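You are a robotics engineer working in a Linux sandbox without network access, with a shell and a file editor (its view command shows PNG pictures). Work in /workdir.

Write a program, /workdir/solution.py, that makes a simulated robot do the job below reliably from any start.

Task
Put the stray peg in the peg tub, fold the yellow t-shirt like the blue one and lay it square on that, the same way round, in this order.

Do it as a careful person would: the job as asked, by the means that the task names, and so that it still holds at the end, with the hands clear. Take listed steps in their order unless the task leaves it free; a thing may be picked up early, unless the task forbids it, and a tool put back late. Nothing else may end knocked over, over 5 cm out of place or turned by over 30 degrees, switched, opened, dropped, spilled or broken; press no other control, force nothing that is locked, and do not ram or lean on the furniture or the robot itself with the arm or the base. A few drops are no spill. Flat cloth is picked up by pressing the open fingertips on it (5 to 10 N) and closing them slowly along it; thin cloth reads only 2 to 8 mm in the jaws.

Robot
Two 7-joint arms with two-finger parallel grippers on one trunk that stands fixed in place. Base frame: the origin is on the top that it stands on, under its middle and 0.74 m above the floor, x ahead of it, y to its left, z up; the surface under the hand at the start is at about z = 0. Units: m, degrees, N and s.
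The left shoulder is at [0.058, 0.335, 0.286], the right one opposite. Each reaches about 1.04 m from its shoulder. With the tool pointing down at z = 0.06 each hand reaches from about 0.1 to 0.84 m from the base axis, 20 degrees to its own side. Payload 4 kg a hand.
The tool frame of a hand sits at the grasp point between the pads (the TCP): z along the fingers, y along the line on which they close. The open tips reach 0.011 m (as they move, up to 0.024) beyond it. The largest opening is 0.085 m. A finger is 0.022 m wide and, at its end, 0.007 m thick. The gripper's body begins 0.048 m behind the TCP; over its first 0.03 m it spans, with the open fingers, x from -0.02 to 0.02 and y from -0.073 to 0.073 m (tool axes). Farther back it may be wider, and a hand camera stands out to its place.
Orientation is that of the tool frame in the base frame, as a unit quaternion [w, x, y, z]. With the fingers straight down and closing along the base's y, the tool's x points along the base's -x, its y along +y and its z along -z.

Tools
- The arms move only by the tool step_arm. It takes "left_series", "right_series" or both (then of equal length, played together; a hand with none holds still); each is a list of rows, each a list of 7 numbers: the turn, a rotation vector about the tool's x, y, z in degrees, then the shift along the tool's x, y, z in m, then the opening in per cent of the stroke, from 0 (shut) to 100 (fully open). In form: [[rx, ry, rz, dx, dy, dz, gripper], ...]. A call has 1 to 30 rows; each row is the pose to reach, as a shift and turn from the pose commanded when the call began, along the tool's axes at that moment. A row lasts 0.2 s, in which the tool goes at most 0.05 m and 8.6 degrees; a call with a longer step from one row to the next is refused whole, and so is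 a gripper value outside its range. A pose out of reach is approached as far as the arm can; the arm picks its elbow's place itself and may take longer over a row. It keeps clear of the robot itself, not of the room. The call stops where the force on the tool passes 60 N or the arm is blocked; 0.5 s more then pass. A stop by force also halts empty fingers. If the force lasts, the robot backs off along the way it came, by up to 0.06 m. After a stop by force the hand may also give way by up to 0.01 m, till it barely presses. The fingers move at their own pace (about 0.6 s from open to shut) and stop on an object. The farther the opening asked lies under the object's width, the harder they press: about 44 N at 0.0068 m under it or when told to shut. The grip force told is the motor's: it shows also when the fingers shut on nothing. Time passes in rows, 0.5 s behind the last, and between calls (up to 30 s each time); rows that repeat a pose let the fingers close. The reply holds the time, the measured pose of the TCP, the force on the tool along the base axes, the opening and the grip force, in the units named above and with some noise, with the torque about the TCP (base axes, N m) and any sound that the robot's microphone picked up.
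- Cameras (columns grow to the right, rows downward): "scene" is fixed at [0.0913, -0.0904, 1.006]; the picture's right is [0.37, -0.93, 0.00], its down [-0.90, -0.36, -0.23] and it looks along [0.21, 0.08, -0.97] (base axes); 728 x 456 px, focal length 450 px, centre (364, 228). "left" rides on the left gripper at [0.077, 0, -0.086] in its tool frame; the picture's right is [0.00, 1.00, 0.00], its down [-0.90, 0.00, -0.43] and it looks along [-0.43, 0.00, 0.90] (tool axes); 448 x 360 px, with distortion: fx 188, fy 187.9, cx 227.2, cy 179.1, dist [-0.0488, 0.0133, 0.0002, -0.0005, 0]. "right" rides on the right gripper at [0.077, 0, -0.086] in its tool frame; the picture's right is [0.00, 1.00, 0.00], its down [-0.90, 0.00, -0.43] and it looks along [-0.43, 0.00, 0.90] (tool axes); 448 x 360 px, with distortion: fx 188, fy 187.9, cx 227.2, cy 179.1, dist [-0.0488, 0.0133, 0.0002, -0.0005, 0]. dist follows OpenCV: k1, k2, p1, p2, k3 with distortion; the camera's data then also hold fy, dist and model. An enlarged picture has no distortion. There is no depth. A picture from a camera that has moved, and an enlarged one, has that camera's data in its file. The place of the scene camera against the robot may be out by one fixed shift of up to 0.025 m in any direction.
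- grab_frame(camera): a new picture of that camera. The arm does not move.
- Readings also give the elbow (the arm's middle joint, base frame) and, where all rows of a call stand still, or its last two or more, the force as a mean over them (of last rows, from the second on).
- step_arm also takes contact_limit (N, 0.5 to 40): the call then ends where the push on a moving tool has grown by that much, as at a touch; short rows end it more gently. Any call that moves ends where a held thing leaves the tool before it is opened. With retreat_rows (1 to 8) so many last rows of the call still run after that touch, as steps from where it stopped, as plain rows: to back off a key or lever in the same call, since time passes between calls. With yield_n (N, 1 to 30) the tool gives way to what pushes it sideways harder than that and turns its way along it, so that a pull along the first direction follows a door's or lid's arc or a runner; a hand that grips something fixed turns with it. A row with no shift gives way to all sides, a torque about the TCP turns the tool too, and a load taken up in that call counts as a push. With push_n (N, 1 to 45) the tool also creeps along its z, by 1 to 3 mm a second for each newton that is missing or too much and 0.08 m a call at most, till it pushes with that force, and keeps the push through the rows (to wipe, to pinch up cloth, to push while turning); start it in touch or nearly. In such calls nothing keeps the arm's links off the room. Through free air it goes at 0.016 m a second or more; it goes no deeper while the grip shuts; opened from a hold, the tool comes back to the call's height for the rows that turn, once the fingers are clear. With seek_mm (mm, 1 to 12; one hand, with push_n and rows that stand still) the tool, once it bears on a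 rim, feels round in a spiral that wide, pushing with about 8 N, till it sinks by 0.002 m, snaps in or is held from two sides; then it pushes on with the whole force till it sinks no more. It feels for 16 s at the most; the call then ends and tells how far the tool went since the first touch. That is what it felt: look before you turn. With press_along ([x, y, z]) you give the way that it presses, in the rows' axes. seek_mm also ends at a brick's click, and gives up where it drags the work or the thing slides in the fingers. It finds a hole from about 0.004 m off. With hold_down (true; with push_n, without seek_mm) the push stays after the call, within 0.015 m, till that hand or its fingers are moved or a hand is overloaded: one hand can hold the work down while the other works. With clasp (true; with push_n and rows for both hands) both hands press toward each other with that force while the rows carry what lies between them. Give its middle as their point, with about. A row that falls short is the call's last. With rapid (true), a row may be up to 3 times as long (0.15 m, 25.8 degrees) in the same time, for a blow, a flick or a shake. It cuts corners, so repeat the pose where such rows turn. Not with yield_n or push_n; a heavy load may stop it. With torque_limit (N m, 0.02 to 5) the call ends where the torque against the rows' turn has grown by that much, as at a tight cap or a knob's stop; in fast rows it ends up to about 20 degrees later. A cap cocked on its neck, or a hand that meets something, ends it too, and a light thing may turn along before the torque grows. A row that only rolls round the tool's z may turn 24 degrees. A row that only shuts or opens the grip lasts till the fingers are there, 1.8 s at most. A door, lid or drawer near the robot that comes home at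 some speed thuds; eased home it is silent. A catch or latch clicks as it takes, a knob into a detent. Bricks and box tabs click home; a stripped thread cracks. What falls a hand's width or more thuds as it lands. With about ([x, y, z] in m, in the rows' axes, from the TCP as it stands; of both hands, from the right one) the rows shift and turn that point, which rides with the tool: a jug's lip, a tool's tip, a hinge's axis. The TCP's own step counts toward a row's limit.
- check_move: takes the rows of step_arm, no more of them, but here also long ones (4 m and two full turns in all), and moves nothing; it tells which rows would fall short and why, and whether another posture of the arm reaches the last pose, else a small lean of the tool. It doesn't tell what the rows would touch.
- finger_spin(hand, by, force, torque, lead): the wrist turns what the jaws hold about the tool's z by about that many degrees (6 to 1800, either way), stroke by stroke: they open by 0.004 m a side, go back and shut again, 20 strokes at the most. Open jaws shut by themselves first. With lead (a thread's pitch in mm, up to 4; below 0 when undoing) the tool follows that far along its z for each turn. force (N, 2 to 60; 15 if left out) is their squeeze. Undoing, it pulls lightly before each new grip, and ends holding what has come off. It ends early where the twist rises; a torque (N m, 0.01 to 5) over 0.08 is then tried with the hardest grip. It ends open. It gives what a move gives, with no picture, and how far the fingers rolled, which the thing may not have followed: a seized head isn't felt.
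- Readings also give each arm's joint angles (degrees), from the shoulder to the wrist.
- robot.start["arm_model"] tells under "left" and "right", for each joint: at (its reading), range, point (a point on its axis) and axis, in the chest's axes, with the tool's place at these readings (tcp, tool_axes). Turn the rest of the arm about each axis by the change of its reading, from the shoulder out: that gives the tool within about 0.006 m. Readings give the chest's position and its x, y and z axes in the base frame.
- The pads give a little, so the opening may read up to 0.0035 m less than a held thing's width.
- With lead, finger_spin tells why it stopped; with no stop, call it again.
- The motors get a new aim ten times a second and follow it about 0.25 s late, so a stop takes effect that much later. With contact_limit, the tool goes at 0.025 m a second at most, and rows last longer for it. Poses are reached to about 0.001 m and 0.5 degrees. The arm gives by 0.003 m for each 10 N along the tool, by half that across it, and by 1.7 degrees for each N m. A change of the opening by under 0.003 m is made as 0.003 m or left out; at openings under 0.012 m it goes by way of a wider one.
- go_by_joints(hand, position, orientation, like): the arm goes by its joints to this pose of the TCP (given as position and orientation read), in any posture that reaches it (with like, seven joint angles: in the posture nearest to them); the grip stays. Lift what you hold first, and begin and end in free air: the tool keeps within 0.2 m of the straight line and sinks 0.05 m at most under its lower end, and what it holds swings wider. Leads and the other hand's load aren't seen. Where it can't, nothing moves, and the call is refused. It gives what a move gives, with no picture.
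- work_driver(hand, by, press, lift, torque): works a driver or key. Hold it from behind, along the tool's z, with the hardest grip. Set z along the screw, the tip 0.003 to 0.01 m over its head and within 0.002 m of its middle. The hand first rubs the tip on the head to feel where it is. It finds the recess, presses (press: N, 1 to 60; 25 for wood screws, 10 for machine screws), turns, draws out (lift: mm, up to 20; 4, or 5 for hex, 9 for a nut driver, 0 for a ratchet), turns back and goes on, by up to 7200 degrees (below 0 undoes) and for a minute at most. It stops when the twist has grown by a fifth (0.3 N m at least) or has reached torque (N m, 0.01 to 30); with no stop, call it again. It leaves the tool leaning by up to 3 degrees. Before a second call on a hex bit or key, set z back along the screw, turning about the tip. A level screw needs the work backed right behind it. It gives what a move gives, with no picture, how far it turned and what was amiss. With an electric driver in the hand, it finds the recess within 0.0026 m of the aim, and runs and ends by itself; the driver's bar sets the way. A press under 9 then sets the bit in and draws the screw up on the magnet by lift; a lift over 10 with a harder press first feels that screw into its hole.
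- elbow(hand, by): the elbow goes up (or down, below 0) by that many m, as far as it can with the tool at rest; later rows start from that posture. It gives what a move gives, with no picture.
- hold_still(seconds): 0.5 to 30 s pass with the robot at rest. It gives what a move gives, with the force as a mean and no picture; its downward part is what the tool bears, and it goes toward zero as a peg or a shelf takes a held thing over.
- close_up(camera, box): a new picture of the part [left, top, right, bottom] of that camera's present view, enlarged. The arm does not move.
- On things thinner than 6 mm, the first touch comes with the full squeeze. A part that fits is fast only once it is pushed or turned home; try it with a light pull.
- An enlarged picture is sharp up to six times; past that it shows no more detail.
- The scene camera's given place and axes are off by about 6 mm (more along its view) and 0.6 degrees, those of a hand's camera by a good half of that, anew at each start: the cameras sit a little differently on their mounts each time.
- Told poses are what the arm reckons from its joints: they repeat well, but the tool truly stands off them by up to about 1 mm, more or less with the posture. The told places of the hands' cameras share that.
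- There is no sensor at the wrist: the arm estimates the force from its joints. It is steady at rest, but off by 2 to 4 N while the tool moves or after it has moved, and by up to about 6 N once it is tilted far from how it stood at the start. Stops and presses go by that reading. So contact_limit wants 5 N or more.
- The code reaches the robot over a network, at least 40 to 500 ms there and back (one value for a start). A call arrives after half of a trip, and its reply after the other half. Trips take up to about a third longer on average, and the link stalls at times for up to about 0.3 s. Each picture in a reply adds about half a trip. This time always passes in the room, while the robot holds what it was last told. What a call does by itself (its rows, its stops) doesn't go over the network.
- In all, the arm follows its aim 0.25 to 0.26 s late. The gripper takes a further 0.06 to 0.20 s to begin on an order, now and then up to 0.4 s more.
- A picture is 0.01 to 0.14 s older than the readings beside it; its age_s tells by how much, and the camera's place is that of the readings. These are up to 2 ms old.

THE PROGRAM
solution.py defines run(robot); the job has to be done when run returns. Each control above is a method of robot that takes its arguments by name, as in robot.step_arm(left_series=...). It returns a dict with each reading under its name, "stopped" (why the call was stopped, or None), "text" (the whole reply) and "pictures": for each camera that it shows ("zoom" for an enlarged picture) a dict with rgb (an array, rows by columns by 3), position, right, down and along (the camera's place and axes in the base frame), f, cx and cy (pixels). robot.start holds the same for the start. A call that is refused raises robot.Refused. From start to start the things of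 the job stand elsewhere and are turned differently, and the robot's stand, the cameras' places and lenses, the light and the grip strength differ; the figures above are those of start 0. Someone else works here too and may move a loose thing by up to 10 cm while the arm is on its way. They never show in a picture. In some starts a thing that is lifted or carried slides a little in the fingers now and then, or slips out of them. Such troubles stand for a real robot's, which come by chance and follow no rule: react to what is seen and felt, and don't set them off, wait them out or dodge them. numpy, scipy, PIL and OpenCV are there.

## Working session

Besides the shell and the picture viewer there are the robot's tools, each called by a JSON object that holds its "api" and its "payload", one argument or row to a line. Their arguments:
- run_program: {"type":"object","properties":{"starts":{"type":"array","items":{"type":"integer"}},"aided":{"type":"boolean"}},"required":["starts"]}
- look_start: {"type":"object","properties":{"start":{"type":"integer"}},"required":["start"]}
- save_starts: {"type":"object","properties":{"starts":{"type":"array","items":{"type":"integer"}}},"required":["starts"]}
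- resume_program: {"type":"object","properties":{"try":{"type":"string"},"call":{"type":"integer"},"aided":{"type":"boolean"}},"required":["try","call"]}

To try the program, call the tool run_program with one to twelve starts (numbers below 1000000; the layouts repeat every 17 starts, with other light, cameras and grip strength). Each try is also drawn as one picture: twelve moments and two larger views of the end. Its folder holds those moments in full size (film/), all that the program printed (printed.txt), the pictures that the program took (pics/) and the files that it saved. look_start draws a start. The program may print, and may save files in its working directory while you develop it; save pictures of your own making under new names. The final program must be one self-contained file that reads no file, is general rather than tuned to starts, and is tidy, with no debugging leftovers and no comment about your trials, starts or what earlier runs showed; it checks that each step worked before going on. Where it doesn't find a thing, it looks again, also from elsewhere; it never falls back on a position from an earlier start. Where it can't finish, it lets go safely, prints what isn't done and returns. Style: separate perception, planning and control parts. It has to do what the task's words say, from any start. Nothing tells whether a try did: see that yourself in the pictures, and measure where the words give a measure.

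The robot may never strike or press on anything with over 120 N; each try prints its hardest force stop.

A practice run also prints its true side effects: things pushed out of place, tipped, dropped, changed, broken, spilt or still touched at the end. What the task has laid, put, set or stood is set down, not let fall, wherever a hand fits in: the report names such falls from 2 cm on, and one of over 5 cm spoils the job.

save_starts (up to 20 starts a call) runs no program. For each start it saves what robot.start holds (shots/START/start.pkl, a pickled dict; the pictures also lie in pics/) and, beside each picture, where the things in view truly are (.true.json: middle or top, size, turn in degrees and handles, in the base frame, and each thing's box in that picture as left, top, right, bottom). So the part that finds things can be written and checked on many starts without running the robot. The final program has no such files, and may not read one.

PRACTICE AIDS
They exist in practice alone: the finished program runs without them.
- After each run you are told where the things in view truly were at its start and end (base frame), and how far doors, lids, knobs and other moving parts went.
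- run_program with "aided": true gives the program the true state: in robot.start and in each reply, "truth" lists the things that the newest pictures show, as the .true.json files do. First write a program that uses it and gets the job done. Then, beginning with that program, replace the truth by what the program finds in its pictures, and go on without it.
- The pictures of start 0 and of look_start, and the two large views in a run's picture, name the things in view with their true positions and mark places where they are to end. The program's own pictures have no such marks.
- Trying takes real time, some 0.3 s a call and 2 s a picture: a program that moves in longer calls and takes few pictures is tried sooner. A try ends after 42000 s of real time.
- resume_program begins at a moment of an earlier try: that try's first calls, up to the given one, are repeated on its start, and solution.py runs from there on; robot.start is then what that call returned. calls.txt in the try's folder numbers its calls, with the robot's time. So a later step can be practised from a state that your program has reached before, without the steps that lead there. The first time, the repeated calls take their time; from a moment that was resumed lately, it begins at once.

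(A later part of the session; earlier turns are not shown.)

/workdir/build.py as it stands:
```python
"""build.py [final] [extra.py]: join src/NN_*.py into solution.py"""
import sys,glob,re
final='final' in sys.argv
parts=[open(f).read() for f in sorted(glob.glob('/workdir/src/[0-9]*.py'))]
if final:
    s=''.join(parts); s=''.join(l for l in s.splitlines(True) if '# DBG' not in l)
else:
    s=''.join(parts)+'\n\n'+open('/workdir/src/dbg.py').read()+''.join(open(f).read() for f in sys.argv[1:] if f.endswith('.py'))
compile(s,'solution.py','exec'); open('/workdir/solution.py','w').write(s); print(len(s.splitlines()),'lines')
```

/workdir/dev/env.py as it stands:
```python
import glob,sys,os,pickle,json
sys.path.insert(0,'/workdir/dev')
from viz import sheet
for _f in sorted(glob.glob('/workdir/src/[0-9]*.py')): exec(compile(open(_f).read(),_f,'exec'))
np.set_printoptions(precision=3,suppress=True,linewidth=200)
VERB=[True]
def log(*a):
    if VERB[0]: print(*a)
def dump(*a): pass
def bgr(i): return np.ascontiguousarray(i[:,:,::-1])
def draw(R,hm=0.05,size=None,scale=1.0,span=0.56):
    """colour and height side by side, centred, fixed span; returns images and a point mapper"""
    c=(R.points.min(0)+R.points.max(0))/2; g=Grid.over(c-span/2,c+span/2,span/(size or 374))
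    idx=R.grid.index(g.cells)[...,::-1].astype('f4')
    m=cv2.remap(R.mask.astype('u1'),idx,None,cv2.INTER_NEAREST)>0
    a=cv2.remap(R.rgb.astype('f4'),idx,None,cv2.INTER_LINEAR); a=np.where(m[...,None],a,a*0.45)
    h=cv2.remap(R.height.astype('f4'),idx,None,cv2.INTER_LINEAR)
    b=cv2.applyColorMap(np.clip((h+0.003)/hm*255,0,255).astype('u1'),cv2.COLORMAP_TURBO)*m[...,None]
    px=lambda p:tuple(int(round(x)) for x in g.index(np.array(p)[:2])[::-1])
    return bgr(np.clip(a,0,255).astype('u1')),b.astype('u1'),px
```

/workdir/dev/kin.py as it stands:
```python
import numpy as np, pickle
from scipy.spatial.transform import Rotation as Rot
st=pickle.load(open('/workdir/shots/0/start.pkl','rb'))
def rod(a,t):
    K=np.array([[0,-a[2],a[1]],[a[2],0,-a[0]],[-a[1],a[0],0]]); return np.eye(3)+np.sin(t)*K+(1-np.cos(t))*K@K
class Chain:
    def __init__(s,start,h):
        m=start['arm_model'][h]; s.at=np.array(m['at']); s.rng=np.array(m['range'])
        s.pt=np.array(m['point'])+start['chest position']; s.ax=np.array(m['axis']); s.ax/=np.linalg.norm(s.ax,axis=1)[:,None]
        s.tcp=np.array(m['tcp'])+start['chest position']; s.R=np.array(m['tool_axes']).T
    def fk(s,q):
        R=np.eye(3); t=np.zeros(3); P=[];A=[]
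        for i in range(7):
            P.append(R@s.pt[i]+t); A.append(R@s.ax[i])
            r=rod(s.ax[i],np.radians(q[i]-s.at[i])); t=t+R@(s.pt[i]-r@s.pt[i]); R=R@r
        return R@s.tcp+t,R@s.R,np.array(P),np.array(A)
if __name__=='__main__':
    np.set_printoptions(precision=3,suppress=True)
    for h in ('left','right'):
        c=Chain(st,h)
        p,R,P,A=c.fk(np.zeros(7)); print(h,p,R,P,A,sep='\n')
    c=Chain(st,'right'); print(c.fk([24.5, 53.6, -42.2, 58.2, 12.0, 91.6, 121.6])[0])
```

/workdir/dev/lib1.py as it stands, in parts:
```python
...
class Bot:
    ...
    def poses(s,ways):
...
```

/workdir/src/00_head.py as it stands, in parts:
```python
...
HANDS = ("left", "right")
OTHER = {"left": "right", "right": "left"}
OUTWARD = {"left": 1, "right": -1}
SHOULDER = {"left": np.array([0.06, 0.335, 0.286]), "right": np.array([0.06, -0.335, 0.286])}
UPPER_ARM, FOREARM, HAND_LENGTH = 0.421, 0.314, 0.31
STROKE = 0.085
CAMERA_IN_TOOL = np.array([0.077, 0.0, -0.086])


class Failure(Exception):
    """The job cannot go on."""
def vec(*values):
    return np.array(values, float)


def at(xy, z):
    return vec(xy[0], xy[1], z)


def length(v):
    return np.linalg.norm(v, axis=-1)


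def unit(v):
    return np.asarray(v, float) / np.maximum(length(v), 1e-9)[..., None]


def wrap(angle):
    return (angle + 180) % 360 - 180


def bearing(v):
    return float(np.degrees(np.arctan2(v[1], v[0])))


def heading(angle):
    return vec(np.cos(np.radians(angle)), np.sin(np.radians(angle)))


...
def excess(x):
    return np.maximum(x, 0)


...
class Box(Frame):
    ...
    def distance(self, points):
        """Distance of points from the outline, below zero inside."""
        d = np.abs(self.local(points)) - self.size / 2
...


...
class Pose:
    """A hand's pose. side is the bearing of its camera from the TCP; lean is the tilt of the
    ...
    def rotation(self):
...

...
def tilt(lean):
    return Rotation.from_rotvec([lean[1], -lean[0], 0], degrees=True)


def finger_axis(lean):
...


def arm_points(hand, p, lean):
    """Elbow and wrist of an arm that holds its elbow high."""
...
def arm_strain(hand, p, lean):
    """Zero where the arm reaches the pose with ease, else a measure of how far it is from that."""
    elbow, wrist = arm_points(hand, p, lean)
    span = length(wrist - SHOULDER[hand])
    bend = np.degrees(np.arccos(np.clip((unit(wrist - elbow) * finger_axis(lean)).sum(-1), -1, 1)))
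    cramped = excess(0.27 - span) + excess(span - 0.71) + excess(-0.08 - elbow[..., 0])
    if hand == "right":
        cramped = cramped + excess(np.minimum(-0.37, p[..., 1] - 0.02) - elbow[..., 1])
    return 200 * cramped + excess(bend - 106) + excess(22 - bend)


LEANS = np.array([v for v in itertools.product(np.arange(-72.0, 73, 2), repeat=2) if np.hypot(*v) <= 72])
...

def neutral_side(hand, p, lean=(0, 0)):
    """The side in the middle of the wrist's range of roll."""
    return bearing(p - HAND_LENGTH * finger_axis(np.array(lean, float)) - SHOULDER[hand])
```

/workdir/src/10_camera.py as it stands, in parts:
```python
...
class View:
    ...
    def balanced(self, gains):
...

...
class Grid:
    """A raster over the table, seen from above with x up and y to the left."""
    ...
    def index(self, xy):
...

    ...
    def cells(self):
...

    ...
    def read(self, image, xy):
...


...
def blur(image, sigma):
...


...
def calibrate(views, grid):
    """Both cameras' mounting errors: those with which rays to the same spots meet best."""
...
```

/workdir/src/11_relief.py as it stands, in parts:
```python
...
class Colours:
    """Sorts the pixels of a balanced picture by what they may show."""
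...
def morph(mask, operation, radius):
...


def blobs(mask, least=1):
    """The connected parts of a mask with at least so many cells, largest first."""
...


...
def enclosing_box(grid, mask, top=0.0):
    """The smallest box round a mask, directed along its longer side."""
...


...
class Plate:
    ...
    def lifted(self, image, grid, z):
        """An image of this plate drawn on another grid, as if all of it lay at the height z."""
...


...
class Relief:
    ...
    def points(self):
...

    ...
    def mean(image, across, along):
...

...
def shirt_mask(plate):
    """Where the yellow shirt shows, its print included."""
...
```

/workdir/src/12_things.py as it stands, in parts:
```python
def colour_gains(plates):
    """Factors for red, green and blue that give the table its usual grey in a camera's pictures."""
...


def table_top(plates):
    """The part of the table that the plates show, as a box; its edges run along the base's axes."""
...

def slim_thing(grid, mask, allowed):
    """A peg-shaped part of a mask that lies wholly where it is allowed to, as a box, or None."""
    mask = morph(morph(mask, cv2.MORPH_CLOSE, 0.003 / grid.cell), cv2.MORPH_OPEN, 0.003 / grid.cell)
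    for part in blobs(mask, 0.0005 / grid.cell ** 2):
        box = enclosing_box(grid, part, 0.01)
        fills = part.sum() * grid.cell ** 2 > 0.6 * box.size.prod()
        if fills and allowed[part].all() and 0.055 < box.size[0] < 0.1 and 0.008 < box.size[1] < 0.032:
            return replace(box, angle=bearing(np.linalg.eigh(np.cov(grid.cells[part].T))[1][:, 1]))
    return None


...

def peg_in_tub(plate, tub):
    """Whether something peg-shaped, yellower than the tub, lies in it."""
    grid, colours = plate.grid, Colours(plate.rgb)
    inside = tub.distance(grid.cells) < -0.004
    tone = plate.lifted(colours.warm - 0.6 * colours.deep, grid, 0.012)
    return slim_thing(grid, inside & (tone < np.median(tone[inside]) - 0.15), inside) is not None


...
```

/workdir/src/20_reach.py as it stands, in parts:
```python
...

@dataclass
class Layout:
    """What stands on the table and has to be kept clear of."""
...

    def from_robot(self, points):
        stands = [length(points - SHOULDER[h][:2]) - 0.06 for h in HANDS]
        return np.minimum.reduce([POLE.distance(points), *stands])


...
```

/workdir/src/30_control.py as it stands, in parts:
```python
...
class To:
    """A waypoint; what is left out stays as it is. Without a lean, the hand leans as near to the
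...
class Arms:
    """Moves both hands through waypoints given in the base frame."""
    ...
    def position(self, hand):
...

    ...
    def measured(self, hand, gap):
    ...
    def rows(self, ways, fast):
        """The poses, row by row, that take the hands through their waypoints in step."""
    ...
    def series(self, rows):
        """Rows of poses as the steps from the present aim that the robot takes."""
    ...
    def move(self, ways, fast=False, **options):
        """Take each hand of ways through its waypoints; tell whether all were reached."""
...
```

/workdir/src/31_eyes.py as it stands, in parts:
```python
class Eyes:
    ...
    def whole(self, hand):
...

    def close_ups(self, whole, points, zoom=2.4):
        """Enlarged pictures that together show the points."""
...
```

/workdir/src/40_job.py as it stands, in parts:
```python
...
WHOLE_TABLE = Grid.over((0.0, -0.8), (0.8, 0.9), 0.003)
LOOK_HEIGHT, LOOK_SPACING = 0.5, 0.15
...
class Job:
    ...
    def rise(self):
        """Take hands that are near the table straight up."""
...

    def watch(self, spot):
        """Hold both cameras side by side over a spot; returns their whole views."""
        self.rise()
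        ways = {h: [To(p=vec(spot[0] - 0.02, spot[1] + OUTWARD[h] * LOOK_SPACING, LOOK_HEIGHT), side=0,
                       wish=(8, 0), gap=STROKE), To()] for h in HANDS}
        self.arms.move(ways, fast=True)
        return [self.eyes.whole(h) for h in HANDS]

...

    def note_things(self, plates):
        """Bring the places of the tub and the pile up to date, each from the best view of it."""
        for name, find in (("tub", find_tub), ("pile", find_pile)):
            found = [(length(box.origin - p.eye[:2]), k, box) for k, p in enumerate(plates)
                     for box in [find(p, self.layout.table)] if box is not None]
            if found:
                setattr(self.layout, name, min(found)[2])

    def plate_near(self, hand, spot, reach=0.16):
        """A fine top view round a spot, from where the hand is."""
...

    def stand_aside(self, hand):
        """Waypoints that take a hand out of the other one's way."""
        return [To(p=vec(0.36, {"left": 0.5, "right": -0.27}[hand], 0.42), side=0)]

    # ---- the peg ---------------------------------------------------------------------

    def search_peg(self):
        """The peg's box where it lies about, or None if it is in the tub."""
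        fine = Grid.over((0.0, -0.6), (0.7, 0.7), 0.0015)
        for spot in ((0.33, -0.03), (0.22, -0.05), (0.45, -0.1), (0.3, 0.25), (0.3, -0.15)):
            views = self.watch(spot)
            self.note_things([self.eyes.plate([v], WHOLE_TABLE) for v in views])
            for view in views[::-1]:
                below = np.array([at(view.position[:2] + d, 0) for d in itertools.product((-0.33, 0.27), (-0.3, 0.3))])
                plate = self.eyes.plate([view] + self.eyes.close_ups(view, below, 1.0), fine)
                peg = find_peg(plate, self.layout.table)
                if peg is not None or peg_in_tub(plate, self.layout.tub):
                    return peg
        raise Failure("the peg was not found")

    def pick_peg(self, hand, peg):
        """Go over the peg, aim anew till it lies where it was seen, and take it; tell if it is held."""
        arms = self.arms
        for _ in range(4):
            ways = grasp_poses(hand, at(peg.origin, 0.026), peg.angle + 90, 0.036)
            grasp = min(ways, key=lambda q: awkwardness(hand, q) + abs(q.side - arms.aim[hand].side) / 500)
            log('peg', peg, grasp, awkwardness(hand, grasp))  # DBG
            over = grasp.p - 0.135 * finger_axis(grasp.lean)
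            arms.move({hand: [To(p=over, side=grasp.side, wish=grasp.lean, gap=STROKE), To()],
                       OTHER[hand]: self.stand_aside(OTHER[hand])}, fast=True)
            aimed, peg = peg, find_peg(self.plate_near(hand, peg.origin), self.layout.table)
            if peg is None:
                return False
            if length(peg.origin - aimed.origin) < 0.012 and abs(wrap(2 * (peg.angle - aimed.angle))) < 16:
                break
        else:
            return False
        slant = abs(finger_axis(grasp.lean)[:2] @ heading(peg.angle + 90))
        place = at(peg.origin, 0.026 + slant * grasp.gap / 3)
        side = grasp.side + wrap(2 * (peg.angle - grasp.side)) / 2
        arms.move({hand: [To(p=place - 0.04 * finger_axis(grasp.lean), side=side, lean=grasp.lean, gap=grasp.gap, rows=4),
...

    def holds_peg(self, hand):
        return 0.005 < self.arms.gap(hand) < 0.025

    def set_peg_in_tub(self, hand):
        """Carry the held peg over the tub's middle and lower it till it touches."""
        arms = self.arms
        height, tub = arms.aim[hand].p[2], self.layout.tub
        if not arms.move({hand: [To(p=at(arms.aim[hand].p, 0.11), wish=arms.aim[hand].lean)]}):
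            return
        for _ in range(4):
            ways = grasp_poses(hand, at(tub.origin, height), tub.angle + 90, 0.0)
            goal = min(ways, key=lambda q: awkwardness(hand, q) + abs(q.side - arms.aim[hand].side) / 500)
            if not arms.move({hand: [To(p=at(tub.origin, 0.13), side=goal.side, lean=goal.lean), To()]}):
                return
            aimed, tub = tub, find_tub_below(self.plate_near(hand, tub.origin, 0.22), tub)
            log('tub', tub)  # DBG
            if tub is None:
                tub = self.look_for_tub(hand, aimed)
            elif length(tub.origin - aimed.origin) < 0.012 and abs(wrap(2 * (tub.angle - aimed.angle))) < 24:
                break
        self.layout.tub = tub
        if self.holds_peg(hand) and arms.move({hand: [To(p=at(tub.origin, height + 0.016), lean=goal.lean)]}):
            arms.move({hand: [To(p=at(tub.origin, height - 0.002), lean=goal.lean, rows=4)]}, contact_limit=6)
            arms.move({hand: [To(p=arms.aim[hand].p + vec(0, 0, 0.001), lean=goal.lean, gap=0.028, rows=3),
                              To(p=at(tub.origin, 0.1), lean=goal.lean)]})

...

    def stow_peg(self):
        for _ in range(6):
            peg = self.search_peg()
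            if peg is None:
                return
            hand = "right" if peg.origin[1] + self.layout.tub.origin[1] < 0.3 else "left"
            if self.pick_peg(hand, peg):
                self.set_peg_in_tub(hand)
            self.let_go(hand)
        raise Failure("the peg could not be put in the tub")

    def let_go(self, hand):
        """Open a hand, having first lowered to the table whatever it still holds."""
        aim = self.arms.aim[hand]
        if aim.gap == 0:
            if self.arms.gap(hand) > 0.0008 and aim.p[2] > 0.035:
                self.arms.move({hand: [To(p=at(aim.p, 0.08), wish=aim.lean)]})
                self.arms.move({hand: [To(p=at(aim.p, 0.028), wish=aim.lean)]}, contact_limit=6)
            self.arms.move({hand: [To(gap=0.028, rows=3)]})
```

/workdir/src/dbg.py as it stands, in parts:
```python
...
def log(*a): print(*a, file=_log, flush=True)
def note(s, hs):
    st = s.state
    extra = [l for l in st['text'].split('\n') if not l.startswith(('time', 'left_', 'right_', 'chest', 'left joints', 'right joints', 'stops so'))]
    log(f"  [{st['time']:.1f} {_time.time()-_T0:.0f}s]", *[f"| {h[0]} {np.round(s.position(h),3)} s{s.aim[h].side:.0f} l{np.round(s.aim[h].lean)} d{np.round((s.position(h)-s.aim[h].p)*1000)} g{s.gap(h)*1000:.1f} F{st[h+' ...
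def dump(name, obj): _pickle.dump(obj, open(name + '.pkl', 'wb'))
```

View /workdir/runs/020_start11/film.png

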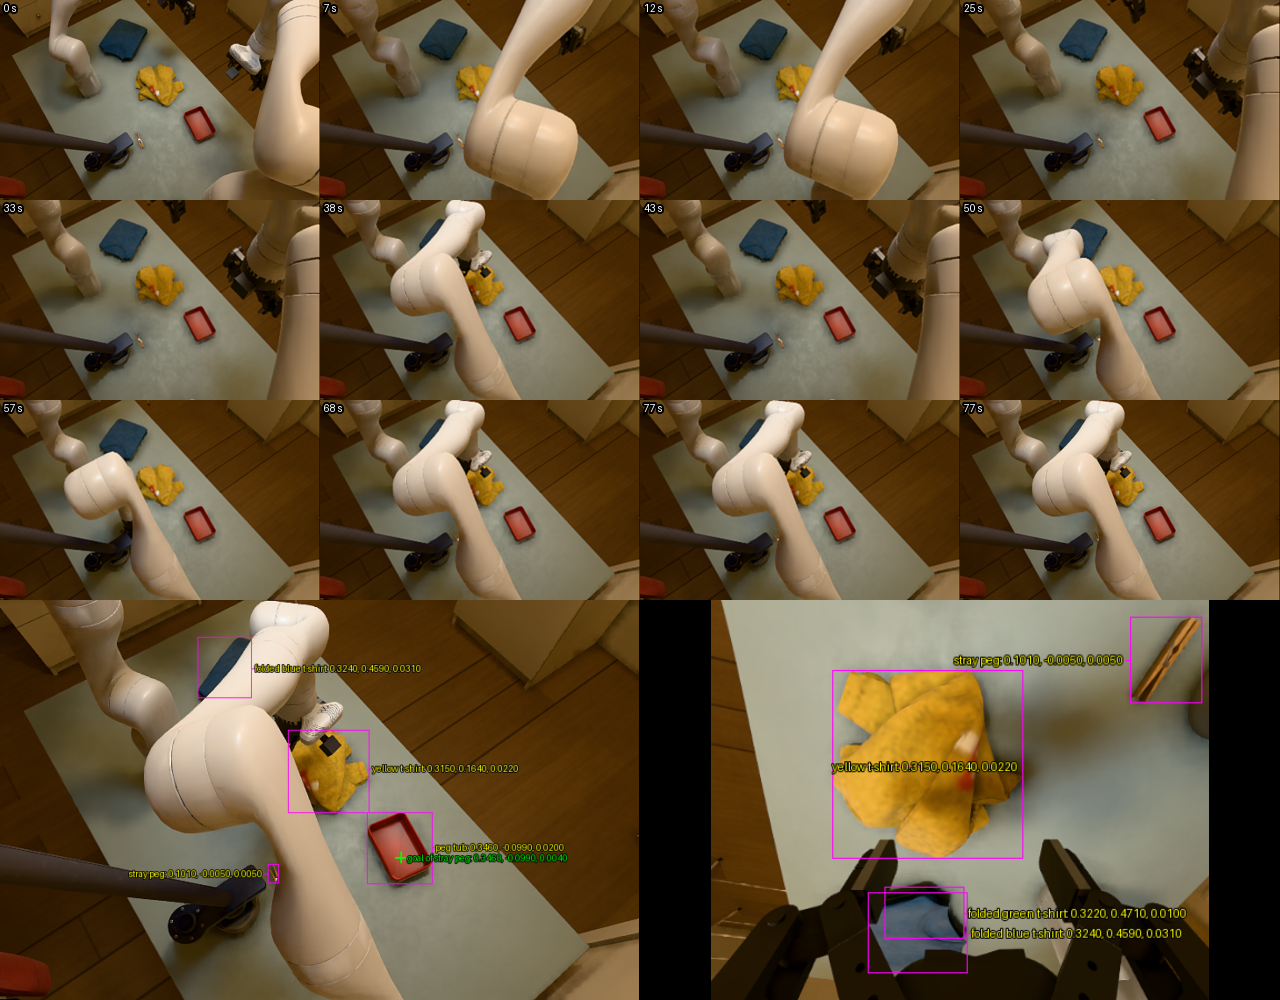

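```bash
cd /workdir; head -c 900 runs/020_start11/calls.txt; echo; python3 dev/kin.py | tail -22; python3 -c "
import pickle; s=pickle.load(open('shots/0/start.pkl','rb')); print(s['arm_model']['right']['range'])
for i in range(17):
    s=pickle.load(open(f'shots/{i}/start.pkl','rb')); print(i,s['right_position'],s['right_joint angles'],s['right_elbow'])"
```

```text
1 1.2 s hold_still
2 3.7 s step_arm
3 4.0 s grab_frame
4 4.4 s grab_frame
5 7.2 s step_arm
6 7.5 s grab_frame
7 7.9 s grab_frame
8 8.6 s close_up
9 9.0 s close_up
10 11.4 s check_move
11 11.7 s check_move
12 12.0 s check_move
13 12.2 s check_move
14 12.5 s check_move
15 12.8 s check_move
16 13.2 s check_move
17 13.5 s check_move
18 15.2 s step_arm
19 15.4 s grab_frame
20 15.9 s grab_frame
21 16.4 s close_up
22 20.2 s step_arm
23 20.5 s grab_frame
24 24.1 s step_arm
25 24.4 s grab_frame
26 24.8 s grab_frame
27 25.3 s close_up
28 29.1 s step_arm
29 29.4 s grab_frame
30 33.0 s step_arm
31 33.2 s grab_frame
32 33.7 s grab_frame
33 34.2 s close_up
34 38.1 s step_arm
35 38.4 s grab_frame
36 41.9 s step_arm
37 42.2 s grab_frame
38 42.6 s grab_frame
39 43.2 s close_up
40 43.8 s close_up
41 45.3 s step_arm
42 45.6 s grab_frame
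43 46.0 s grab_frame
44 46.5 s close_up
45 50.3 s step_arm
46 50.6 s g
 [ 0.  1.  0.]
 [ 0. -0.  1.]]
right
[ 0.06  -0.329  1.33 ]
[[-1.  0.  0.]
 [-0. -1. -0.]
 [ 0. -0.  1.]]
[[ 0.06  -0.33   0.158]
 [ 0.06  -0.335  0.286]
 [ 0.06  -0.342  0.496]
 [ 0.06  -0.335  0.707]
 [ 0.06  -0.329  0.915]
 [ 0.06  -0.329  1.021]
 [ 0.06  -0.329  1.188]]
[[ 0.  0.  1.]
 [-0.  1.  0.]
 [-0. -0. -1.]
 [-0.  1.  0.]
 [-0.  0. -1.]
 [-0.  1.  0.]
 [-0.  0. -1.]]
[0.388 0.074 0.201]
[[-175.0, 175.0], [-126.0, 126.0], [-175.0, 175.0], [2.0, 145.0], [-175.0, 175.0], [-117.0, 117.0], [-175.0, 175.0]]
0 [0.4262, -0.1727, 0.3078] [-10.7, 18.2, -45.7, 90.5, 13.3, 76.9, 143.5] [0.1842, -0.3612, 0.687]
1 [0.3624, -0.1002, 0.3609] [20.9, 10.2, -19.8, 86.0, 3.5, 84.4, 139.3] [0.1299, -0.31, 0.7]
2 [0.4806, -0.2533, 0.2855] [-27.1, 27.3, -57.1, 88.2, 23.3, 77.1, 147.9] [0.2239, -0.4232, 0.662]
3 [0.4353, -0.1498, 0.2608] [-0.6, 21.2, -36.3, 93.7, 13.2, 69.5, 141.4] [0.2088, -0.338, 0.6789]
4 [0.4349, -0.1507, 0.2894] [-1.5, 19.7, -37.2, 90.3, 12.2, 74.1, 142.6] [0.1979, -0.3402, 0.6828]
5 [0.4219, -0.1823, 0.3257] [-13.6, 16.7, -47.3, 89.0, 12.3, 79.7, 145.3] [0.172, -0.3651, 0.6899]
6 [0.4222, -0.1838, 0.33] [-19.9, 19.2, -57.6, 88.5, 16.4, 81.2, 141.1] [0.1819, -0.3831, 0.6849]
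7 [0.4544, -0.0666, 0.2776] [19.7, 25.7, -21.7, 80.9, 9.7, 75.2, 138.0] [0.2319, -0.2751, 0.666]
8 [0.429, -0.1636, 0.2861] [-7.4, 19.6, -43.1, 92.4, 13.9, 73.5, 142.1] [0.1951, -0.355, 0.6841]
9 [0.4428, -0.1247, 0.2574] [2.6, 24.0, -37.0, 90.8, 15.1, 70.2, 137.6] [0.2281, -0.329, 0.6722]
10 [0.4335, -0.1538, 0.3075] [-4.8, 19.6, -41.8, 87.9, 13.4, 77.6, 141.7] [0.1971, -0.3479, 0.6839]
11 [0.4474, -0.1064, 0.3254] [15.5, 20.4, -21.1, 79.5, 7.3, 81.4, 143.5] [0.201, -0.2973, 0.681]
12 [0.5138, -0.2922, 0.2547] [-30.1, 33.6, -57.4, 86.7, 28.6, 75.6, 149.5] [0.2529, -0.4519, 0.6389]
13 [0.4021, -0.2242, 0.3618] [-38.4, 18.1, -74.4, 88.5, 17.6, 86.5, 143.8] [0.1519, -0.415, 0.688]
14 [0.4454, -0.1103, 0.309] [8.2, 22.0, -31.6, 82.2, 11.5, 79.1, 140.1] [0.2141, -0.314, 0.677]
15 [0.4302, -0.4562, 0.284] [26.0, 18.4, 60.4, 97.6, -16.7, 73.7, -142.1] [0.1881, -0.2769, 0.683]
16 [0.4466, -0.1109, 0.3211] [8.1, 21.6, -31.7, 80.4, 11.3, 81.0, 140.3] [0.212, -0.315, 0.678]
```

```bash
cd /workdir; cat > dev/s3.py <<'E'
def run(robot):
    A=Arms(robot); rec=[]; rng=np.random.default_rng(1)
    J=lambda:{h:np.array(A.state[h+'_joint angles']) for h in HANDS}
    def mv(ways,fast=True):
        j0=J(); a0=dict(A.aim); rows=A.rows(ways,fast); ok=A.move(ways,fast)
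        rec.append(dict(j0=j0,j1=J(),ok=ok,fast=fast,rows={h:[(q.p,q.rotation.as_matrix()) for q in [a0[h]]+r] for h,r in rows.items()},el={h:A.state[h+'_elbow'] for h in HANDS}))
    for k in range(40):
        w={}
        yc=rng.uniform(0,0.15)
        for h in HANDS:
            p=vec(rng.uniform(0.17,0.55),yc+OUTWARD[h]*rng.uniform(0.13,0.25),rng.choice([0.15,0.15,0.3,0.46]))
            w[h]=[To(p=p,side=OUTWARD[h]*rng.uniform(-30,90))]
        mv(w,k%2==0)
        if k%10==9:
            j=J(); A.state=robot.hold_still(seconds=3); log('rest',J()['right']-j['right'])
            for h in HANDS:
                e=A.state[h+'_elbow']; t=A.state['time']; A.state=robot.elbow(hand=h,by=0.1); log('elbow',h,e,A.state[h+'_elbow'],A.state['time']-t,J()[h]); note(A,[h])
    dump('ik',dict(rec=rec,model=robot.start['arm_model']))
E
python3 build.py dev/s3.py
```

```text
951 lines
```

{"api": "run_program", "payload": {
  "starts": [15],
  "aided": true
}}

```text
start 15: the program ran to its end; ended at 130 s after 53 calls; force stops 0; side effects: none; picture: runs/021_start15/film.png
truly, at the start (base frame, m): stray peg middle [0.281, -0.307, 0.005], turned 38.0 degrees; peg tub top [0.486, -0.406, 0.004], turned 90.0 degrees; yellow t-shirt middle [0.376, -0.072, 0.022], its own corners (two of the hem, then the upper outer ends) [[0.428, -0.071, 0.005], [0.408, -0.078, 0.002], [0.345, -0.012, 0.001], [0.451, -0.16, 0.001]], the middle of its top edge [0.323, -0.111, 0.002], 23% lying open; peg tub middle [0.486, -0.406, 0.02], turned 90.0 degrees
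truly, at the end (base frame, m): stray peg middle [0.281, -0.307, 0.005], turned 38.0 degrees; peg tub top [0.486, -0.406, 0.004], turned 90.0 degrees; yellow t-shirt middle [0.376, -0.072, 0.022], its own corners (two of the hem, then the upper outer ends) [[0.428, -0.071, 0.005], [0.408, -0.078, 0.002], [0.345, -0.012, 0.001], [0.451, -0.16, 0.001]], the middle of its top edge [0.323, -0.111, 0.002], 23% lying open; folded blue t-shirt middle [0.378, 0.251, 0.031], turned 123.0 degrees
```

```bash
cd /workdir; grep -E 'rest|elbow|>>' runs/021_start15/log.txt | cut -c1-260; cat > dev/t7.py <<'E'
from env import *
from kin import Chain
d=pickle.load(open('/workdir/runs/021_start15/ik.pkl','rb'))
st={'arm_model':d['model'],'chest position':np.array([0,0,0.2859])}
def track(c,q,rows,W=np.ones(7),pull=0,home=None):
    q=q.copy(); p0,R0,_,_=c.fk(q); off=p0-rows[0][0]
    for (pa,Ra),(pb,Rb) in zip(rows,rows[1:]):
        dr=Rotation.from_matrix(Rb@Ra.T).as_rotvec()
        for t in (.25,.5,.75,1):
            pt=pa+(pb-pa)*t+off; Rt=Rotation.from_rotvec(dr*t).as_matrix()@Ra
            for it in range(2):
                p,R,P,A=c.fk(q); Jm=np.vstack([np.cross(A,p-P).T,A.T])*W
                e=np.r_[pt-p,Rotation.from_matrix(Rt@R.T).as_rotvec()]
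                q+=np.degrees(W*(Jm.T@np.linalg.solve(Jm@Jm.T+1e-5*np.eye(6),e)))
    return q
for h in HANDS:
    c=Chain(st,h); print(h)
    for r in d['rec'][:(16 if h=='right' else 6)]:
        q=track(c,r['j0'][h],r['rows'][h]); p,R=r['rows'][h][-1]
        z=R[:,2]; lean=unit(z[:2])*np.degrees(np.arccos(min(1,-z[2])))
        print(r['ok'],p.round(2),r['j1'][h][:4].round(),q[:4].round(),'el',np.array(r['el'][h]).round(2),'minnorm',c.fk(q)[2][3].round(2),'top',arm_points(h,p,lean)[0].round(2))
E
python3 dev/t7.py
```

```text
rest [0. 0. 0. 0. 0. 0. 0.]
elbow left [0.024, 0.3381, 0.7049] [0.024, 0.3381, 0.7049] 1.0999999999999943 [  4.8  -5.1   5.2  83.3   0.6 101.9 -50.5]
    >> ['left hand out of reach, approached as far as the arm can: row 1'] [[4.8, -5.1, 5.2, 83.3, 0.6, 101.9, -50.5]]
elbow right [0.2581, -0.1669, 0.6189] [0.2739, -0.2019, 0.624] 1.6000000000000014 [ 32.1  36.3   8.2  85.7  -5.3  58.3 -99. ]
    >> ['right hand out of reach, approached as far as the arm can: row 1'] [[32.1, 36.3, 8.2, 85.7, -5.3, 58.3, -99.0]]
rest [ 0.  -0.2  0.   0.1  0.  -0.2  0.2]
elbow left [0.209, 0.3181, 0.6789] [0.209, 0.3181, 0.6789] 1.1000000000000085 [  6.8  21.1 -20.6  53.4   8.3 104.7 -16.3]
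    >> ['left hand out of reach, approached as far as the arm can: row 1'] [[6.8, 21.1, -20.6, 53.4, 8.3, 104.7, -16.3]]
elbow right [0.098, -0.3151, 0.7049] [0.098, -0.3151, 0.7049] 1.0999999999999943 [  29.4    5.7  -11.4  102.1    1.2   72.3 -112. ]
    >> ['right hand out of reach, approached as far as the arm can: row 1'] [[29.4, 5.7, -11.4, 102.1, 1.2, 72.3, -112.0]]
rest [ 0.1  0.   0.   0.1  0.  -0.1 -0.1]
elbow left [0.2839, 0.3731, 0.64] [0.2839, 0.3731, 0.64] 1.1000000000000085 [ -9.4  33.  -17.3  94.   11.1  54.7 -62.2]
    >> ['left hand out of reach, approached as far as the arm can: row 1'] [[-9.4, 33.0, -17.3, 94.0, 11.1, 54.7, -62.2]]
elbow right [0.1908, -0.259, 0.6791] [0.1908, -0.259, 0.6791] 1.0999999999999943 [ 30.7  20.5  18.7  53.7  -6.  104.9  12.2]
    >> ['right hand out of reach, approached as far as the arm can: row 1'] [[30.7, 20.5, 18.7, 53.7, -6.0, 104.9, 12.2]]
rest [ 0.1  0.   0.   0.   0.1 -0.1 -0.1]
elbow left [-0.0281, 0.3519, 0.6969] [-0.0281, 0.3519, 0.6969] 1.0999999999999943 [ 10.4 -12.4  -3.4  88.9  -0.9 103.6 -61.9]
    >> ['left hand out of reach, approached as far as the arm can: row 1'] [[10.4, -12.4, -3.4, 88.9, -0.9, 103.6, -61.9]]
elbow right [0.189, -0.2679, 0.6819] [0.189, -0.2679, 0.6819] 1.3000000000000114 [ 27.9  20.1 -21.7  55.2   7.6 105.8 -22.8]
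    >> ['right hand out of reach, approached as far as the arm can: row 1'] [[27.9, 20.1, -21.7, 55.2, 7.6, 105.8, -22.8]]
left
True [0.53 0.22 0.46] [42. 29. 62. 51.] [42. 29. 63. 51.] el [0.22 0.2  0.65] minnorm [0.22 0.2  0.65] top [0.22 0.3  0.67]
True [0.18 0.3  0.46] [ 72. -34.   3. 101.] [ 74. -34.   4. 101.] el [-0.01  0.56  0.64] minnorm [-0.    0.56  0.64] top [-0.06  0.53  0.64]
True [0.32 0.17 0.3 ] [ 60.   0.  30. 108.] [ 62.   0.  32. 108.] el [0.07 0.33 0.71] minnorm [0.07 0.33 0.71] top [0.07 0.33 0.71]
True [0.45 0.34 0.46] [32. 13. 47. 67.] [31. 12. 45. 67.] el [0.14 0.28 0.7 ] minnorm [0.14 0.29 0.7 ] top [0.14 0.34 0.7 ]
True [0.47 0.3  0.46] [33. 16. 42. 63.] [33. 16. 43. 63.] el [0.16 0.27 0.69] minnorm [0.16 0.27 0.69] top [0.16 0.33 0.69]
True [0.49 0.3  0.46] [38. 24. 62. 58.] [38. 24. 63. 58.] el [0.2  0.23 0.67] minnorm [0.2  0.23 0.67] top [0.19 0.32 0.69]
right
True [ 0.33 -0.15  0.46] [57.  2. 25. 77.] [60.  2. 29. 77.] el [ 0.07 -0.32  0.71] minnorm [ 0.07 -0.32  0.71] top [ 0.08 -0.32  0.71]
True [ 0.47 -0.08  0.3 ] [51. 25. 31. 78.] [48. 25. 28. 78.] el [ 0.18 -0.19  0.66] minnorm [ 0.18 -0.2   0.67] top [ 0.21 -0.24  0.67]
True [ 0.28 -0.17  0.15] [ 95.  18.  73. 132.] [ 74.  11.  44. 132.] el [ 0.06 -0.19  0.68] minnorm [ 0.09 -0.25  0.7 ] top [ 0.12 -0.29  0.7 ]
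True [ 0.54 -0.05  0.15] [47. 43. 30. 77.] [46. 43. 30. 77.] el [ 0.26 -0.12  0.59] minnorm [ 0.26 -0.12  0.59] top [ 0.3  -0.19  0.6 ]
True [ 0.37 -0.09  0.46] [61. 12. 33. 66.] [61. 12. 34. 66.] el [ 0.11 -0.25  0.7 ] minnorm [ 0.11 -0.25  0.7 ] top [ 0.13 -0.28  0.7 ]
True [ 0.36 -0.1   0.15] [ 68.  25.  41. 113.] [ 68.  25.  42. 113.] el [ 0.13 -0.16  0.67] minnorm [ 0.14 -0.16  0.66] top [ 0.18 -0.24  0.68]
True [ 0.47 -0.13  0.46] [22. 21. -8. 52.] [43. 22. 31. 53.] el [ 0.2  -0.28  0.68] minnorm [ 0.18 -0.23  0.68] top [ 0.2  -0.27  0.68]
True [ 0.17 -0.08  0.15] [ 73.  10.   9. 130.] [ 52.  11. -15. 130.] el [ 0.09 -0.26  0.7 ] minnorm [ 0.11 -0.27  0.7 ] top [ 0.09 -0.26  0.7 ]
True [ 0.54 -0.02  0.3 ] [38. 37. 11. 56.] [38. 37. 12. 56.] el [ 0.26 -0.18  0.62] minnorm [ 0.26 -0.18  0.62] top [ 0.27 -0.19  0.62]
True [ 0.52 -0.1   0.15] [41. 37. 22. 86.] [40. 37. 21. 86.] el [ 0.26 -0.17  0.62] minnorm [ 0.26 -0.17  0.62] top [ 0.28 -0.22  0.62]
True [ 0.19 -0.13  0.15] [ 40.   7. -18. 134.] [ 39.   7. -19. 135.] el [ 0.1 -0.3  0.7] minnorm [ 0.1 -0.3  0.7] top [ 0.09 -0.3   0.7 ]
True [ 0.17 -0.11  0.15] [ 49.   8. -16. 133.] [ 49.   8. -16. 133.] el [ 0.1  -0.29  0.7 ] minnorm [ 0.1  -0.29  0.7 ] top [ 0.09 -0.28  0.7 ]
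True [ 0.33 -0.22  0.3 ] [ 25.  -0.   3. 108.] [ 26.  -0.   4. 109.] el [ 0.06 -0.34  0.71] minnorm [ 0.06 -0.34  0.71] top [ 0.06 -0.34  0.71]
True [ 0.26 -0.04  0.15] [ 43.  20. -15. 116.] [ 43.  20. -15. 116.] el [ 0.17 -0.24  0.68] minnorm [ 0.17 -0.24  0.68] top [ 0.14 -0.22  0.68]
True [ 0.33 -0.17  0.15] [ 29.  14.  -1. 124.] [ 29.  14.  -1. 124.] el [ 0.15 -0.28  0.69] minnorm [ 0.15 -0.28  0.69] top [ 0.15 -0.28  0.69]
True [ 0.31 -0.06  0.15] [ 40.  21. -10. 114.] [ 40.  21. -10. 114.] el [ 0.18 -0.24  0.68] minnorm [ 0.18 -0.24  0.68] top [ 0.16 -0.22  0.68]
```

```bash
cd /workdir/src && python3 - <<'E'
import re
def sub(p,a,b,cnt=1):
    s=open(p).read(); assert a in s,(p,a); open(p,'w').write(s.replace(a,b))
def between(p,a,b,new):
    s=open(p).read(); i=s.index(a); j=s.index(b,i+1) if b else len(s); open(p,'w').write(s[:i]+new+s[j:])
sub('00_head.py','np.minimum(-0.37, p[..., 1] - 0.02)','np.minimum(-0.365, p[..., 1] - 0.02)')
sub('00_head.py','return Rotation.from_rotvec([lean[1], -lean[0], 0], degrees=True)','return Rotation.from_rotvec(lean @ vec([0, -1, 0], [1, 0, 0]), degrees=True)')
between('00_head.py','def neutral_side',None,'''def neutral_side(hand, p, lean):
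    """The side in the middle of the wrist's range of roll."""
    out = p - HAND_LENGTH * finger_axis(lean) - SHOULDER[hand]
    return np.degrees(np.arctan2(out[..., 1], out[..., 0]))
''')
sub('00_head.py','CAMERA_IN_TOOL = np.array([0.077, 0.0, -0.086])\n','')
between('20_reach.py','POLE = ','@dataclass','''STANDS = np.array([[0, 0, 0.048], [0.06, 0.335, 0.055], [0.06, -0.335, 0.055]])  # x, y and radius
HAND_BALLS = np.array([[0, 0.02, -0.015, 0.02], [0, -0.02, -0.015, 0.02], [0, 0.036, -0.06, 0.028],
                       [0, -0.036, -0.06, 0.028], [0.078, 0, -0.092, 0.028], [0, 0, -0.12, 0.043],
                       [0, 0, -0.18, 0.046], [0, 0, -0.24, 0.048], [0, 0, -0.3, 0.052]])  # tool frame
ROLL_RANGE = 158


''')
between('20_reach.py','    def from_robot',None,'''    @staticmethod
    def from_robot(points):
        return (length(points[..., None, :] - STANDS[:, :2]) - STANDS[:, 2]).min(-1)


def balls(hand, pose):
    """Centres and radii of balls that cover a hand and its forearm."""
    elbow, wrist = arm_points(hand, pose.p, pose.lean)
    forearm = np.linspace(wrist, elbow, 5, axis=-2)[..., 1:, :]
    held = pose.p + HAND_BALLS[:, :3] @ np.swapaxes(pose.rotation.as_matrix(), -1, -2)
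    return np.concatenate([held, forearm], -2), np.r_[HAND_BALLS[:, 3], np.full(4, 0.055)]


def room_between(poses):
    """The distance between the two arms at these poses."""
    (a, radii_a), (b, radii_b) = (balls(h, poses[h]) for h in HANDS)
    return (length(a[:, None] - b) - radii_a[:, None] - radii_b).min()


def awkwardness(hand, pose):
    """Zero for a pose that suits the arm and is clear of the robot's stands; about 1 where it fails."""
    centres, radii = balls(hand, pose)
    room = Layout.from_robot(centres[..., :2]) - radii + excess(centres[..., 2] - 0.36)
    roll = np.abs(pose.side - neutral_side(hand, pose.p, pose.lean))
    return (arm_strain(hand, pose.p, pose.lean) / 4 + excess(0.015 - room.min(-1)) / 0.015
            + excess(roll - ROLL_RANGE + 12) / 12)


def grasp_poses(hand, p, closing, gap):
    """Both ways to stand at p with the fingers closing along a bearing, as upright as there is room
    for; each with a cost. A lean along the closing line lifts one fingertip, so it costs more."""
    leans = LEANS[length(LEANS) <= 50]
    neutral = neutral_side(hand, p, vec(0, 0))
    ways = []
    for side in neutral + wrap(closing + vec(90, -90) - neutral):
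        cost = (length(leans) / 80 + np.abs(leans @ heading(closing)) / 20
                + 3 * awkwardness(hand, Pose(p, side, leans, gap)))
        ways.append((cost.min(), Pose(p, side, leans[np.argmin(cost)], gap)))
    return ways
''')
between('12_things.py','def slim_thing','def peg_in_tub','''def slim_things(grid, mask, allowed):
    """The peg-shaped parts of a mask that lie wholly where they are allowed to, each with its box."""
    mask = morph(morph(mask, cv2.MORPH_CLOSE, 0.003 / grid.cell), cv2.MORPH_OPEN, 0.003 / grid.cell)
    for part in blobs(mask, 0.0005 / grid.cell ** 2):
        box = enclosing_box(grid, part, 0.01)
        fills = part.sum() * grid.cell ** 2 > 0.6 * box.size.prod()
        if fills and allowed[part].all() and 0.055 < box.size[0] < 0.1 and 0.008 < box.size[1] < 0.032:
            yield part, replace(box, angle=bearing(np.linalg.eigh(np.cov(grid.cells[part].T))[1][:, 1]))


def find_peg(plate, table):
    """The wooden peg where it lies on the bare table, or None."""
    grid, colours = plate.grid, Colours(plate.lifted(plate.rgb, plate.grid, 0.007))
    tone = colours.warm - 0.2 * colours.deep
    cloth = morph(morph(colours.yellow | colours.red | colours.blue, cv2.MORPH_OPEN, 0.005 / grid.cell),
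                  cv2.MORPH_DILATE, 0.003 / grid.cell)
    bare = (colours.grey & plate.seen).astype("f4")
    around = blur(tone * bare, 0.025 / grid.cell) / (blur(bare, 0.025 / grid.cell) + 1e-4)
    allowed = morph(plate.seen, cv2.MORPH_ERODE, 0.008 / grid.cell) & (table.distance(grid.cells) < 0)
    for part, box in slim_things(grid, (tone > around + 0.07) & ~cloth, allowed):
        rim = np.abs(box.distance(grid.cells) - 0.009) < 0.003
        if colours.grey[rim].mean() > 0.6 and np.median((tone - around)[part]) > 0.11:
            return box
    return None


''')
sub('12_things.py',"return slim_thing(grid, inside & (tone < np.median(tone[inside]) - 0.15), inside) is not None","return any(True for _ in slim_things(grid, inside & (tone < np.median(tone[inside]) - 0.15), inside))")
s=open('30_control.py').read()
s+='''
    def reaches(self, ways):
        """Whether the robot finds every waypoint in reach; nothing moves."""
        rows = self.rows(ways, True)
        stride = -(-len(next(iter(rows.values()))) // 30)
        try:
            reply = self.robot.check_move(**self.series({h: r[::-stride][::-1] for h, r in rows.items()}))
        except self.robot.Refused:
            return True
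        if "fall short" in reply["text"]: log('  check:', reply['text'][:200])  # DBG
        return "fall short" not in reply["text"]

    def straighten(self, hand):
        """Bring an elbow that has swung aside back over the line from the shoulder to the wrist."""
        joints = self.state[hand + "_joint angles"]
        if abs(joints[2]) < 20:
            return
        aim = self.aim[hand]
        try:
            self.state = self.robot.go_by_joints(
                hand=hand, position=aim.p.tolist(), orientation=np.roll(aim.rotation.as_quat(), 1).tolist(),
                like=[joints[0] - joints[2], joints[1], 0.0, joints[3], 0.0, joints[5], joints[6]])
        except self.robot.Refused as refusal:  # DBG
            log('refused', refusal); return  # DBG
        except self.robot.Refused:
            return
        self.aim[hand] = self.measured(hand, aim.gap)
        log('  straighten', hand, joints, self.state[hand + "_joint angles"]); note(self, [hand])  # DBG
'''
open('30_control.py','w').write(s)
between('40_job.py','    def watch','    def note_things','''    def watch(self, spot, height=LOOK_HEIGHT, lean=8):
        """Hold both cameras side by side over a spot; returns their whole views."""
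        self.rise()
        middle = vec(np.clip(spot[0] - 0.02, 0.33, 0.48), np.clip(spot[1], 0.06, 0.3))
        self.arms.move({h: [To(p=at(middle + vec(0, OUTWARD[h] * LOOK_SPACING), height), side=0,
                               wish=(lean, 0), gap=STROKE), To()] for h in HANDS}, fast=True)
        for hand in HANDS:
            self.arms.straighten(hand)
        return [self.eyes.whole(h) for h in HANDS]

    def shirt_close_ups(self, view, zoom=2.4):
        shirt = WHOLE_TABLE.points()[shirt_mask(self.eyes.plate([view], WHOLE_TABLE))]
        return self.eyes.close_ups(view, shirt, zoom) if len(shirt) else []

    def survey(self):
        """Calibrate the cameras, and find the table's edges, the tub and the pile."""
        arms, eyes = self.arms, self.eyes
        arms.move({h: [To(p=vec(0.4, 0.1 + 0.19 * OUTWARD[h], 0.42), side=90 * np.sign(arms.aim[h].side),
                          gap=STROKE), To()] for h in HANDS}, fast=True)
        views = [eyes.whole(h) for h in HANDS]
        close = [c for v in views for c in self.shirt_close_ups(v, 1)]
        views += self.watch((0.42, 0.1))
        close += [c for v in views[2:] for c in self.shirt_close_ups(v, 1)]
        views += self.start_views
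        dump('calib', (views, close))  # DBG
        eyes.gains = {h: colour_gains([eyes.plate([v], WHOLE_TABLE) for v in views if v.hand == h]) for h in HANDS}
        eyes.mounting = calibrate([v.balanced(eyes.gains[v.hand]) for v in views + close],
                                  Grid.over((0.1, -0.35), (0.66, 0.65), 0.0015))
        plates = [eyes.plate([v], WHOLE_TABLE) for v in views]
        self.layout = Layout(table_top(plates), None, None)
        self.note_things(plates)
        for spot in ((0.35, 0.0), (0.35, 0.3), (0.5, 0.0), (0.5, 0.3)):
            if self.layout.tub is None or self.layout.pile is None:
                self.note_things([eyes.plate([v], WHOLE_TABLE) for v in self.watch(spot)])
        if self.layout.tub is None or self.layout.pile is None:
            raise Failure("the tub or the pile was not found")
        log('layout', self.layout)  # DBG

''')
between('40_job.py','    def stand_aside','    def holds_peg','''    def stand_aside(self, hand):
        """Waypoints that take a hand out of the other one's way."""
        return [To(p={"left": vec(0.4, 0.5, 0.42), "right": vec(0.5, -0.22, 0.38)}[hand], side=0)]

    # ---- the peg ---------------------------------------------------------------------

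    def search_peg(self, tried):
        """The peg's box where it lies about, or None if it has been tried with and is in the tub."""
        fine = Grid.over((0.0, -0.6), (0.7, 0.7), 0.0015)
        for spot, height, lean in (((0.36, 0.0), 0.38, -8), ((0.45, 0.0), 0.5, 8), ((0.36, 0.3), 0.38, -8)):
            views = self.watch(spot, height, lean)
            self.note_things([self.eyes.plate([v], WHOLE_TABLE) for v in views])
            for view in views[::-1]:
                below = np.array([(x, view.position[1] + y, 0) for x in (0.04, 0.66) for y in (-0.35, 0.2)])
                plate = self.eyes.plate([view] + self.eyes.close_ups(view, below, 1.6), fine)
                peg = find_peg(plate, self.layout.table)
                if peg is not None or (tried and peg_in_tub(plate, self.layout.tub)):
                    return peg
        raise Failure("the peg was not found")

    def handiest(self, hand, p, closing, gap):
        """The easier of the two poses at p in which a hand closes along a bearing."""
        side = self.arms.aim[hand].side
        return min(grasp_poses(hand, p, closing, gap), key=lambda way: way[0] + abs(way[1].side - side) / 500)[1]

    def pick_peg(self, hand, peg):
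        """Go over the peg, aim anew till it lies where it was seen, and take it; tell if it is held."""
        arms = self.arms
        for _ in range(4):
            grasp = self.handiest(hand, at(peg.origin, 0.026), peg.angle + 90, 0.034)
            log('peg', peg, grasp, awkwardness(hand, grasp))  # DBG
            over = grasp.p - 0.135 * finger_axis(grasp.lean)
            arms.move({hand: [To(p=over, side=grasp.side, wish=grasp.lean, gap=0.05), To()],
                       OTHER[hand]: self.stand_aside(OTHER[hand])}, fast=True)
            aimed, peg = peg, find_peg(self.plate_near(hand, peg.origin), self.layout.table)
            if peg is None:
                return False
            if length(peg.origin - aimed.origin) < 0.012 and abs(wrap(2 * (peg.angle - aimed.angle))) < 16:
                break
        else:
            return False
        slant = abs(finger_axis(grasp.lean)[:2] @ heading(peg.angle + 90))
        place = at(peg.origin, 0.026 + slant * grasp.gap / 4)
        side = grasp.side + wrap(2 * (peg.angle - grasp.side)) / 2
        return arms.move({hand: [To(p=place - 0.05 * finger_axis(grasp.lean), side=side, lean=grasp.lean, gap=grasp.gap, rows=3),
                                 To(p=place, lean=grasp.lean, rows=3), To(gap=0, rows=4)]}) and self.holds_peg(hand)

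''')
sub('40_job.py','''            ways = grasp_poses(hand, at(tub.origin, height), tub.angle + 90, 0.0)
            goal = min(ways, key=lambda q: awkwardness(hand, q) + abs(q.side - arms.aim[hand].side) / 500)
''','''            goal = self.handiest(hand, at(tub.origin, height), tub.angle + 90, 0.0)
''')
between('40_job.py','    def stow_peg','    def let_go','''    def stow_peg(self):
        for attempt in range(6):
            peg = self.search_peg(attempt > 0)
            if peg is None:
                return
            hand = "right" if peg.origin[1] + self.layout.tub.origin[1] < 0.3 else "left"
            held = self.pick_peg(hand, peg)
            if held:
                self.set_peg_in_tub(hand)
            self.let_go(hand)
            if held and peg_in_tub(self.plate_near(hand, self.layout.tub.origin), self.layout.tub):
                return
        raise Failure("the peg could not be put in the tub")

''')
sub('40_job.py',"To(p=at(tub.origin, 0.1), lean=goal.lean)]})","To(p=at(tub.origin, 0.1), lean=goal.lean), To(p=at(tub.origin, 0.22), wish=goal.lean)]})")
sub('dbg.py',"'stops so'","'stops so', 'hardest press'")
sub('dbg.py',"F{st[h+'_contact_force']}\"","F{st[h+'_contact_force']} e{st[h+'_elbow'][1]:.2f}\"")
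E
cat > ../dev/s2.py <<'E'
def run(robot):
    job=Job(robot); job.survey()
    job.stow_peg()
    log('done')
E
cd ..; python3 build.py dev/s2.py; cat > dev/logs.sh <<'E'
#!/bin/bash
# logs.sh RUN [pattern]
cd /workdir; for d in runs/$1_*; do echo "== $d $(tail -1 $d/log.txt | cut -c1-60)"; grep -E "${2:->>}" $d/log.txt | sed 's/calib \[.*\] \[/calib [/; s/np.float64//g; s/array//g' | cut -c1-${3:-200}; done
E
chmod +x dev/logs.sh
```

```text
981 lines
```

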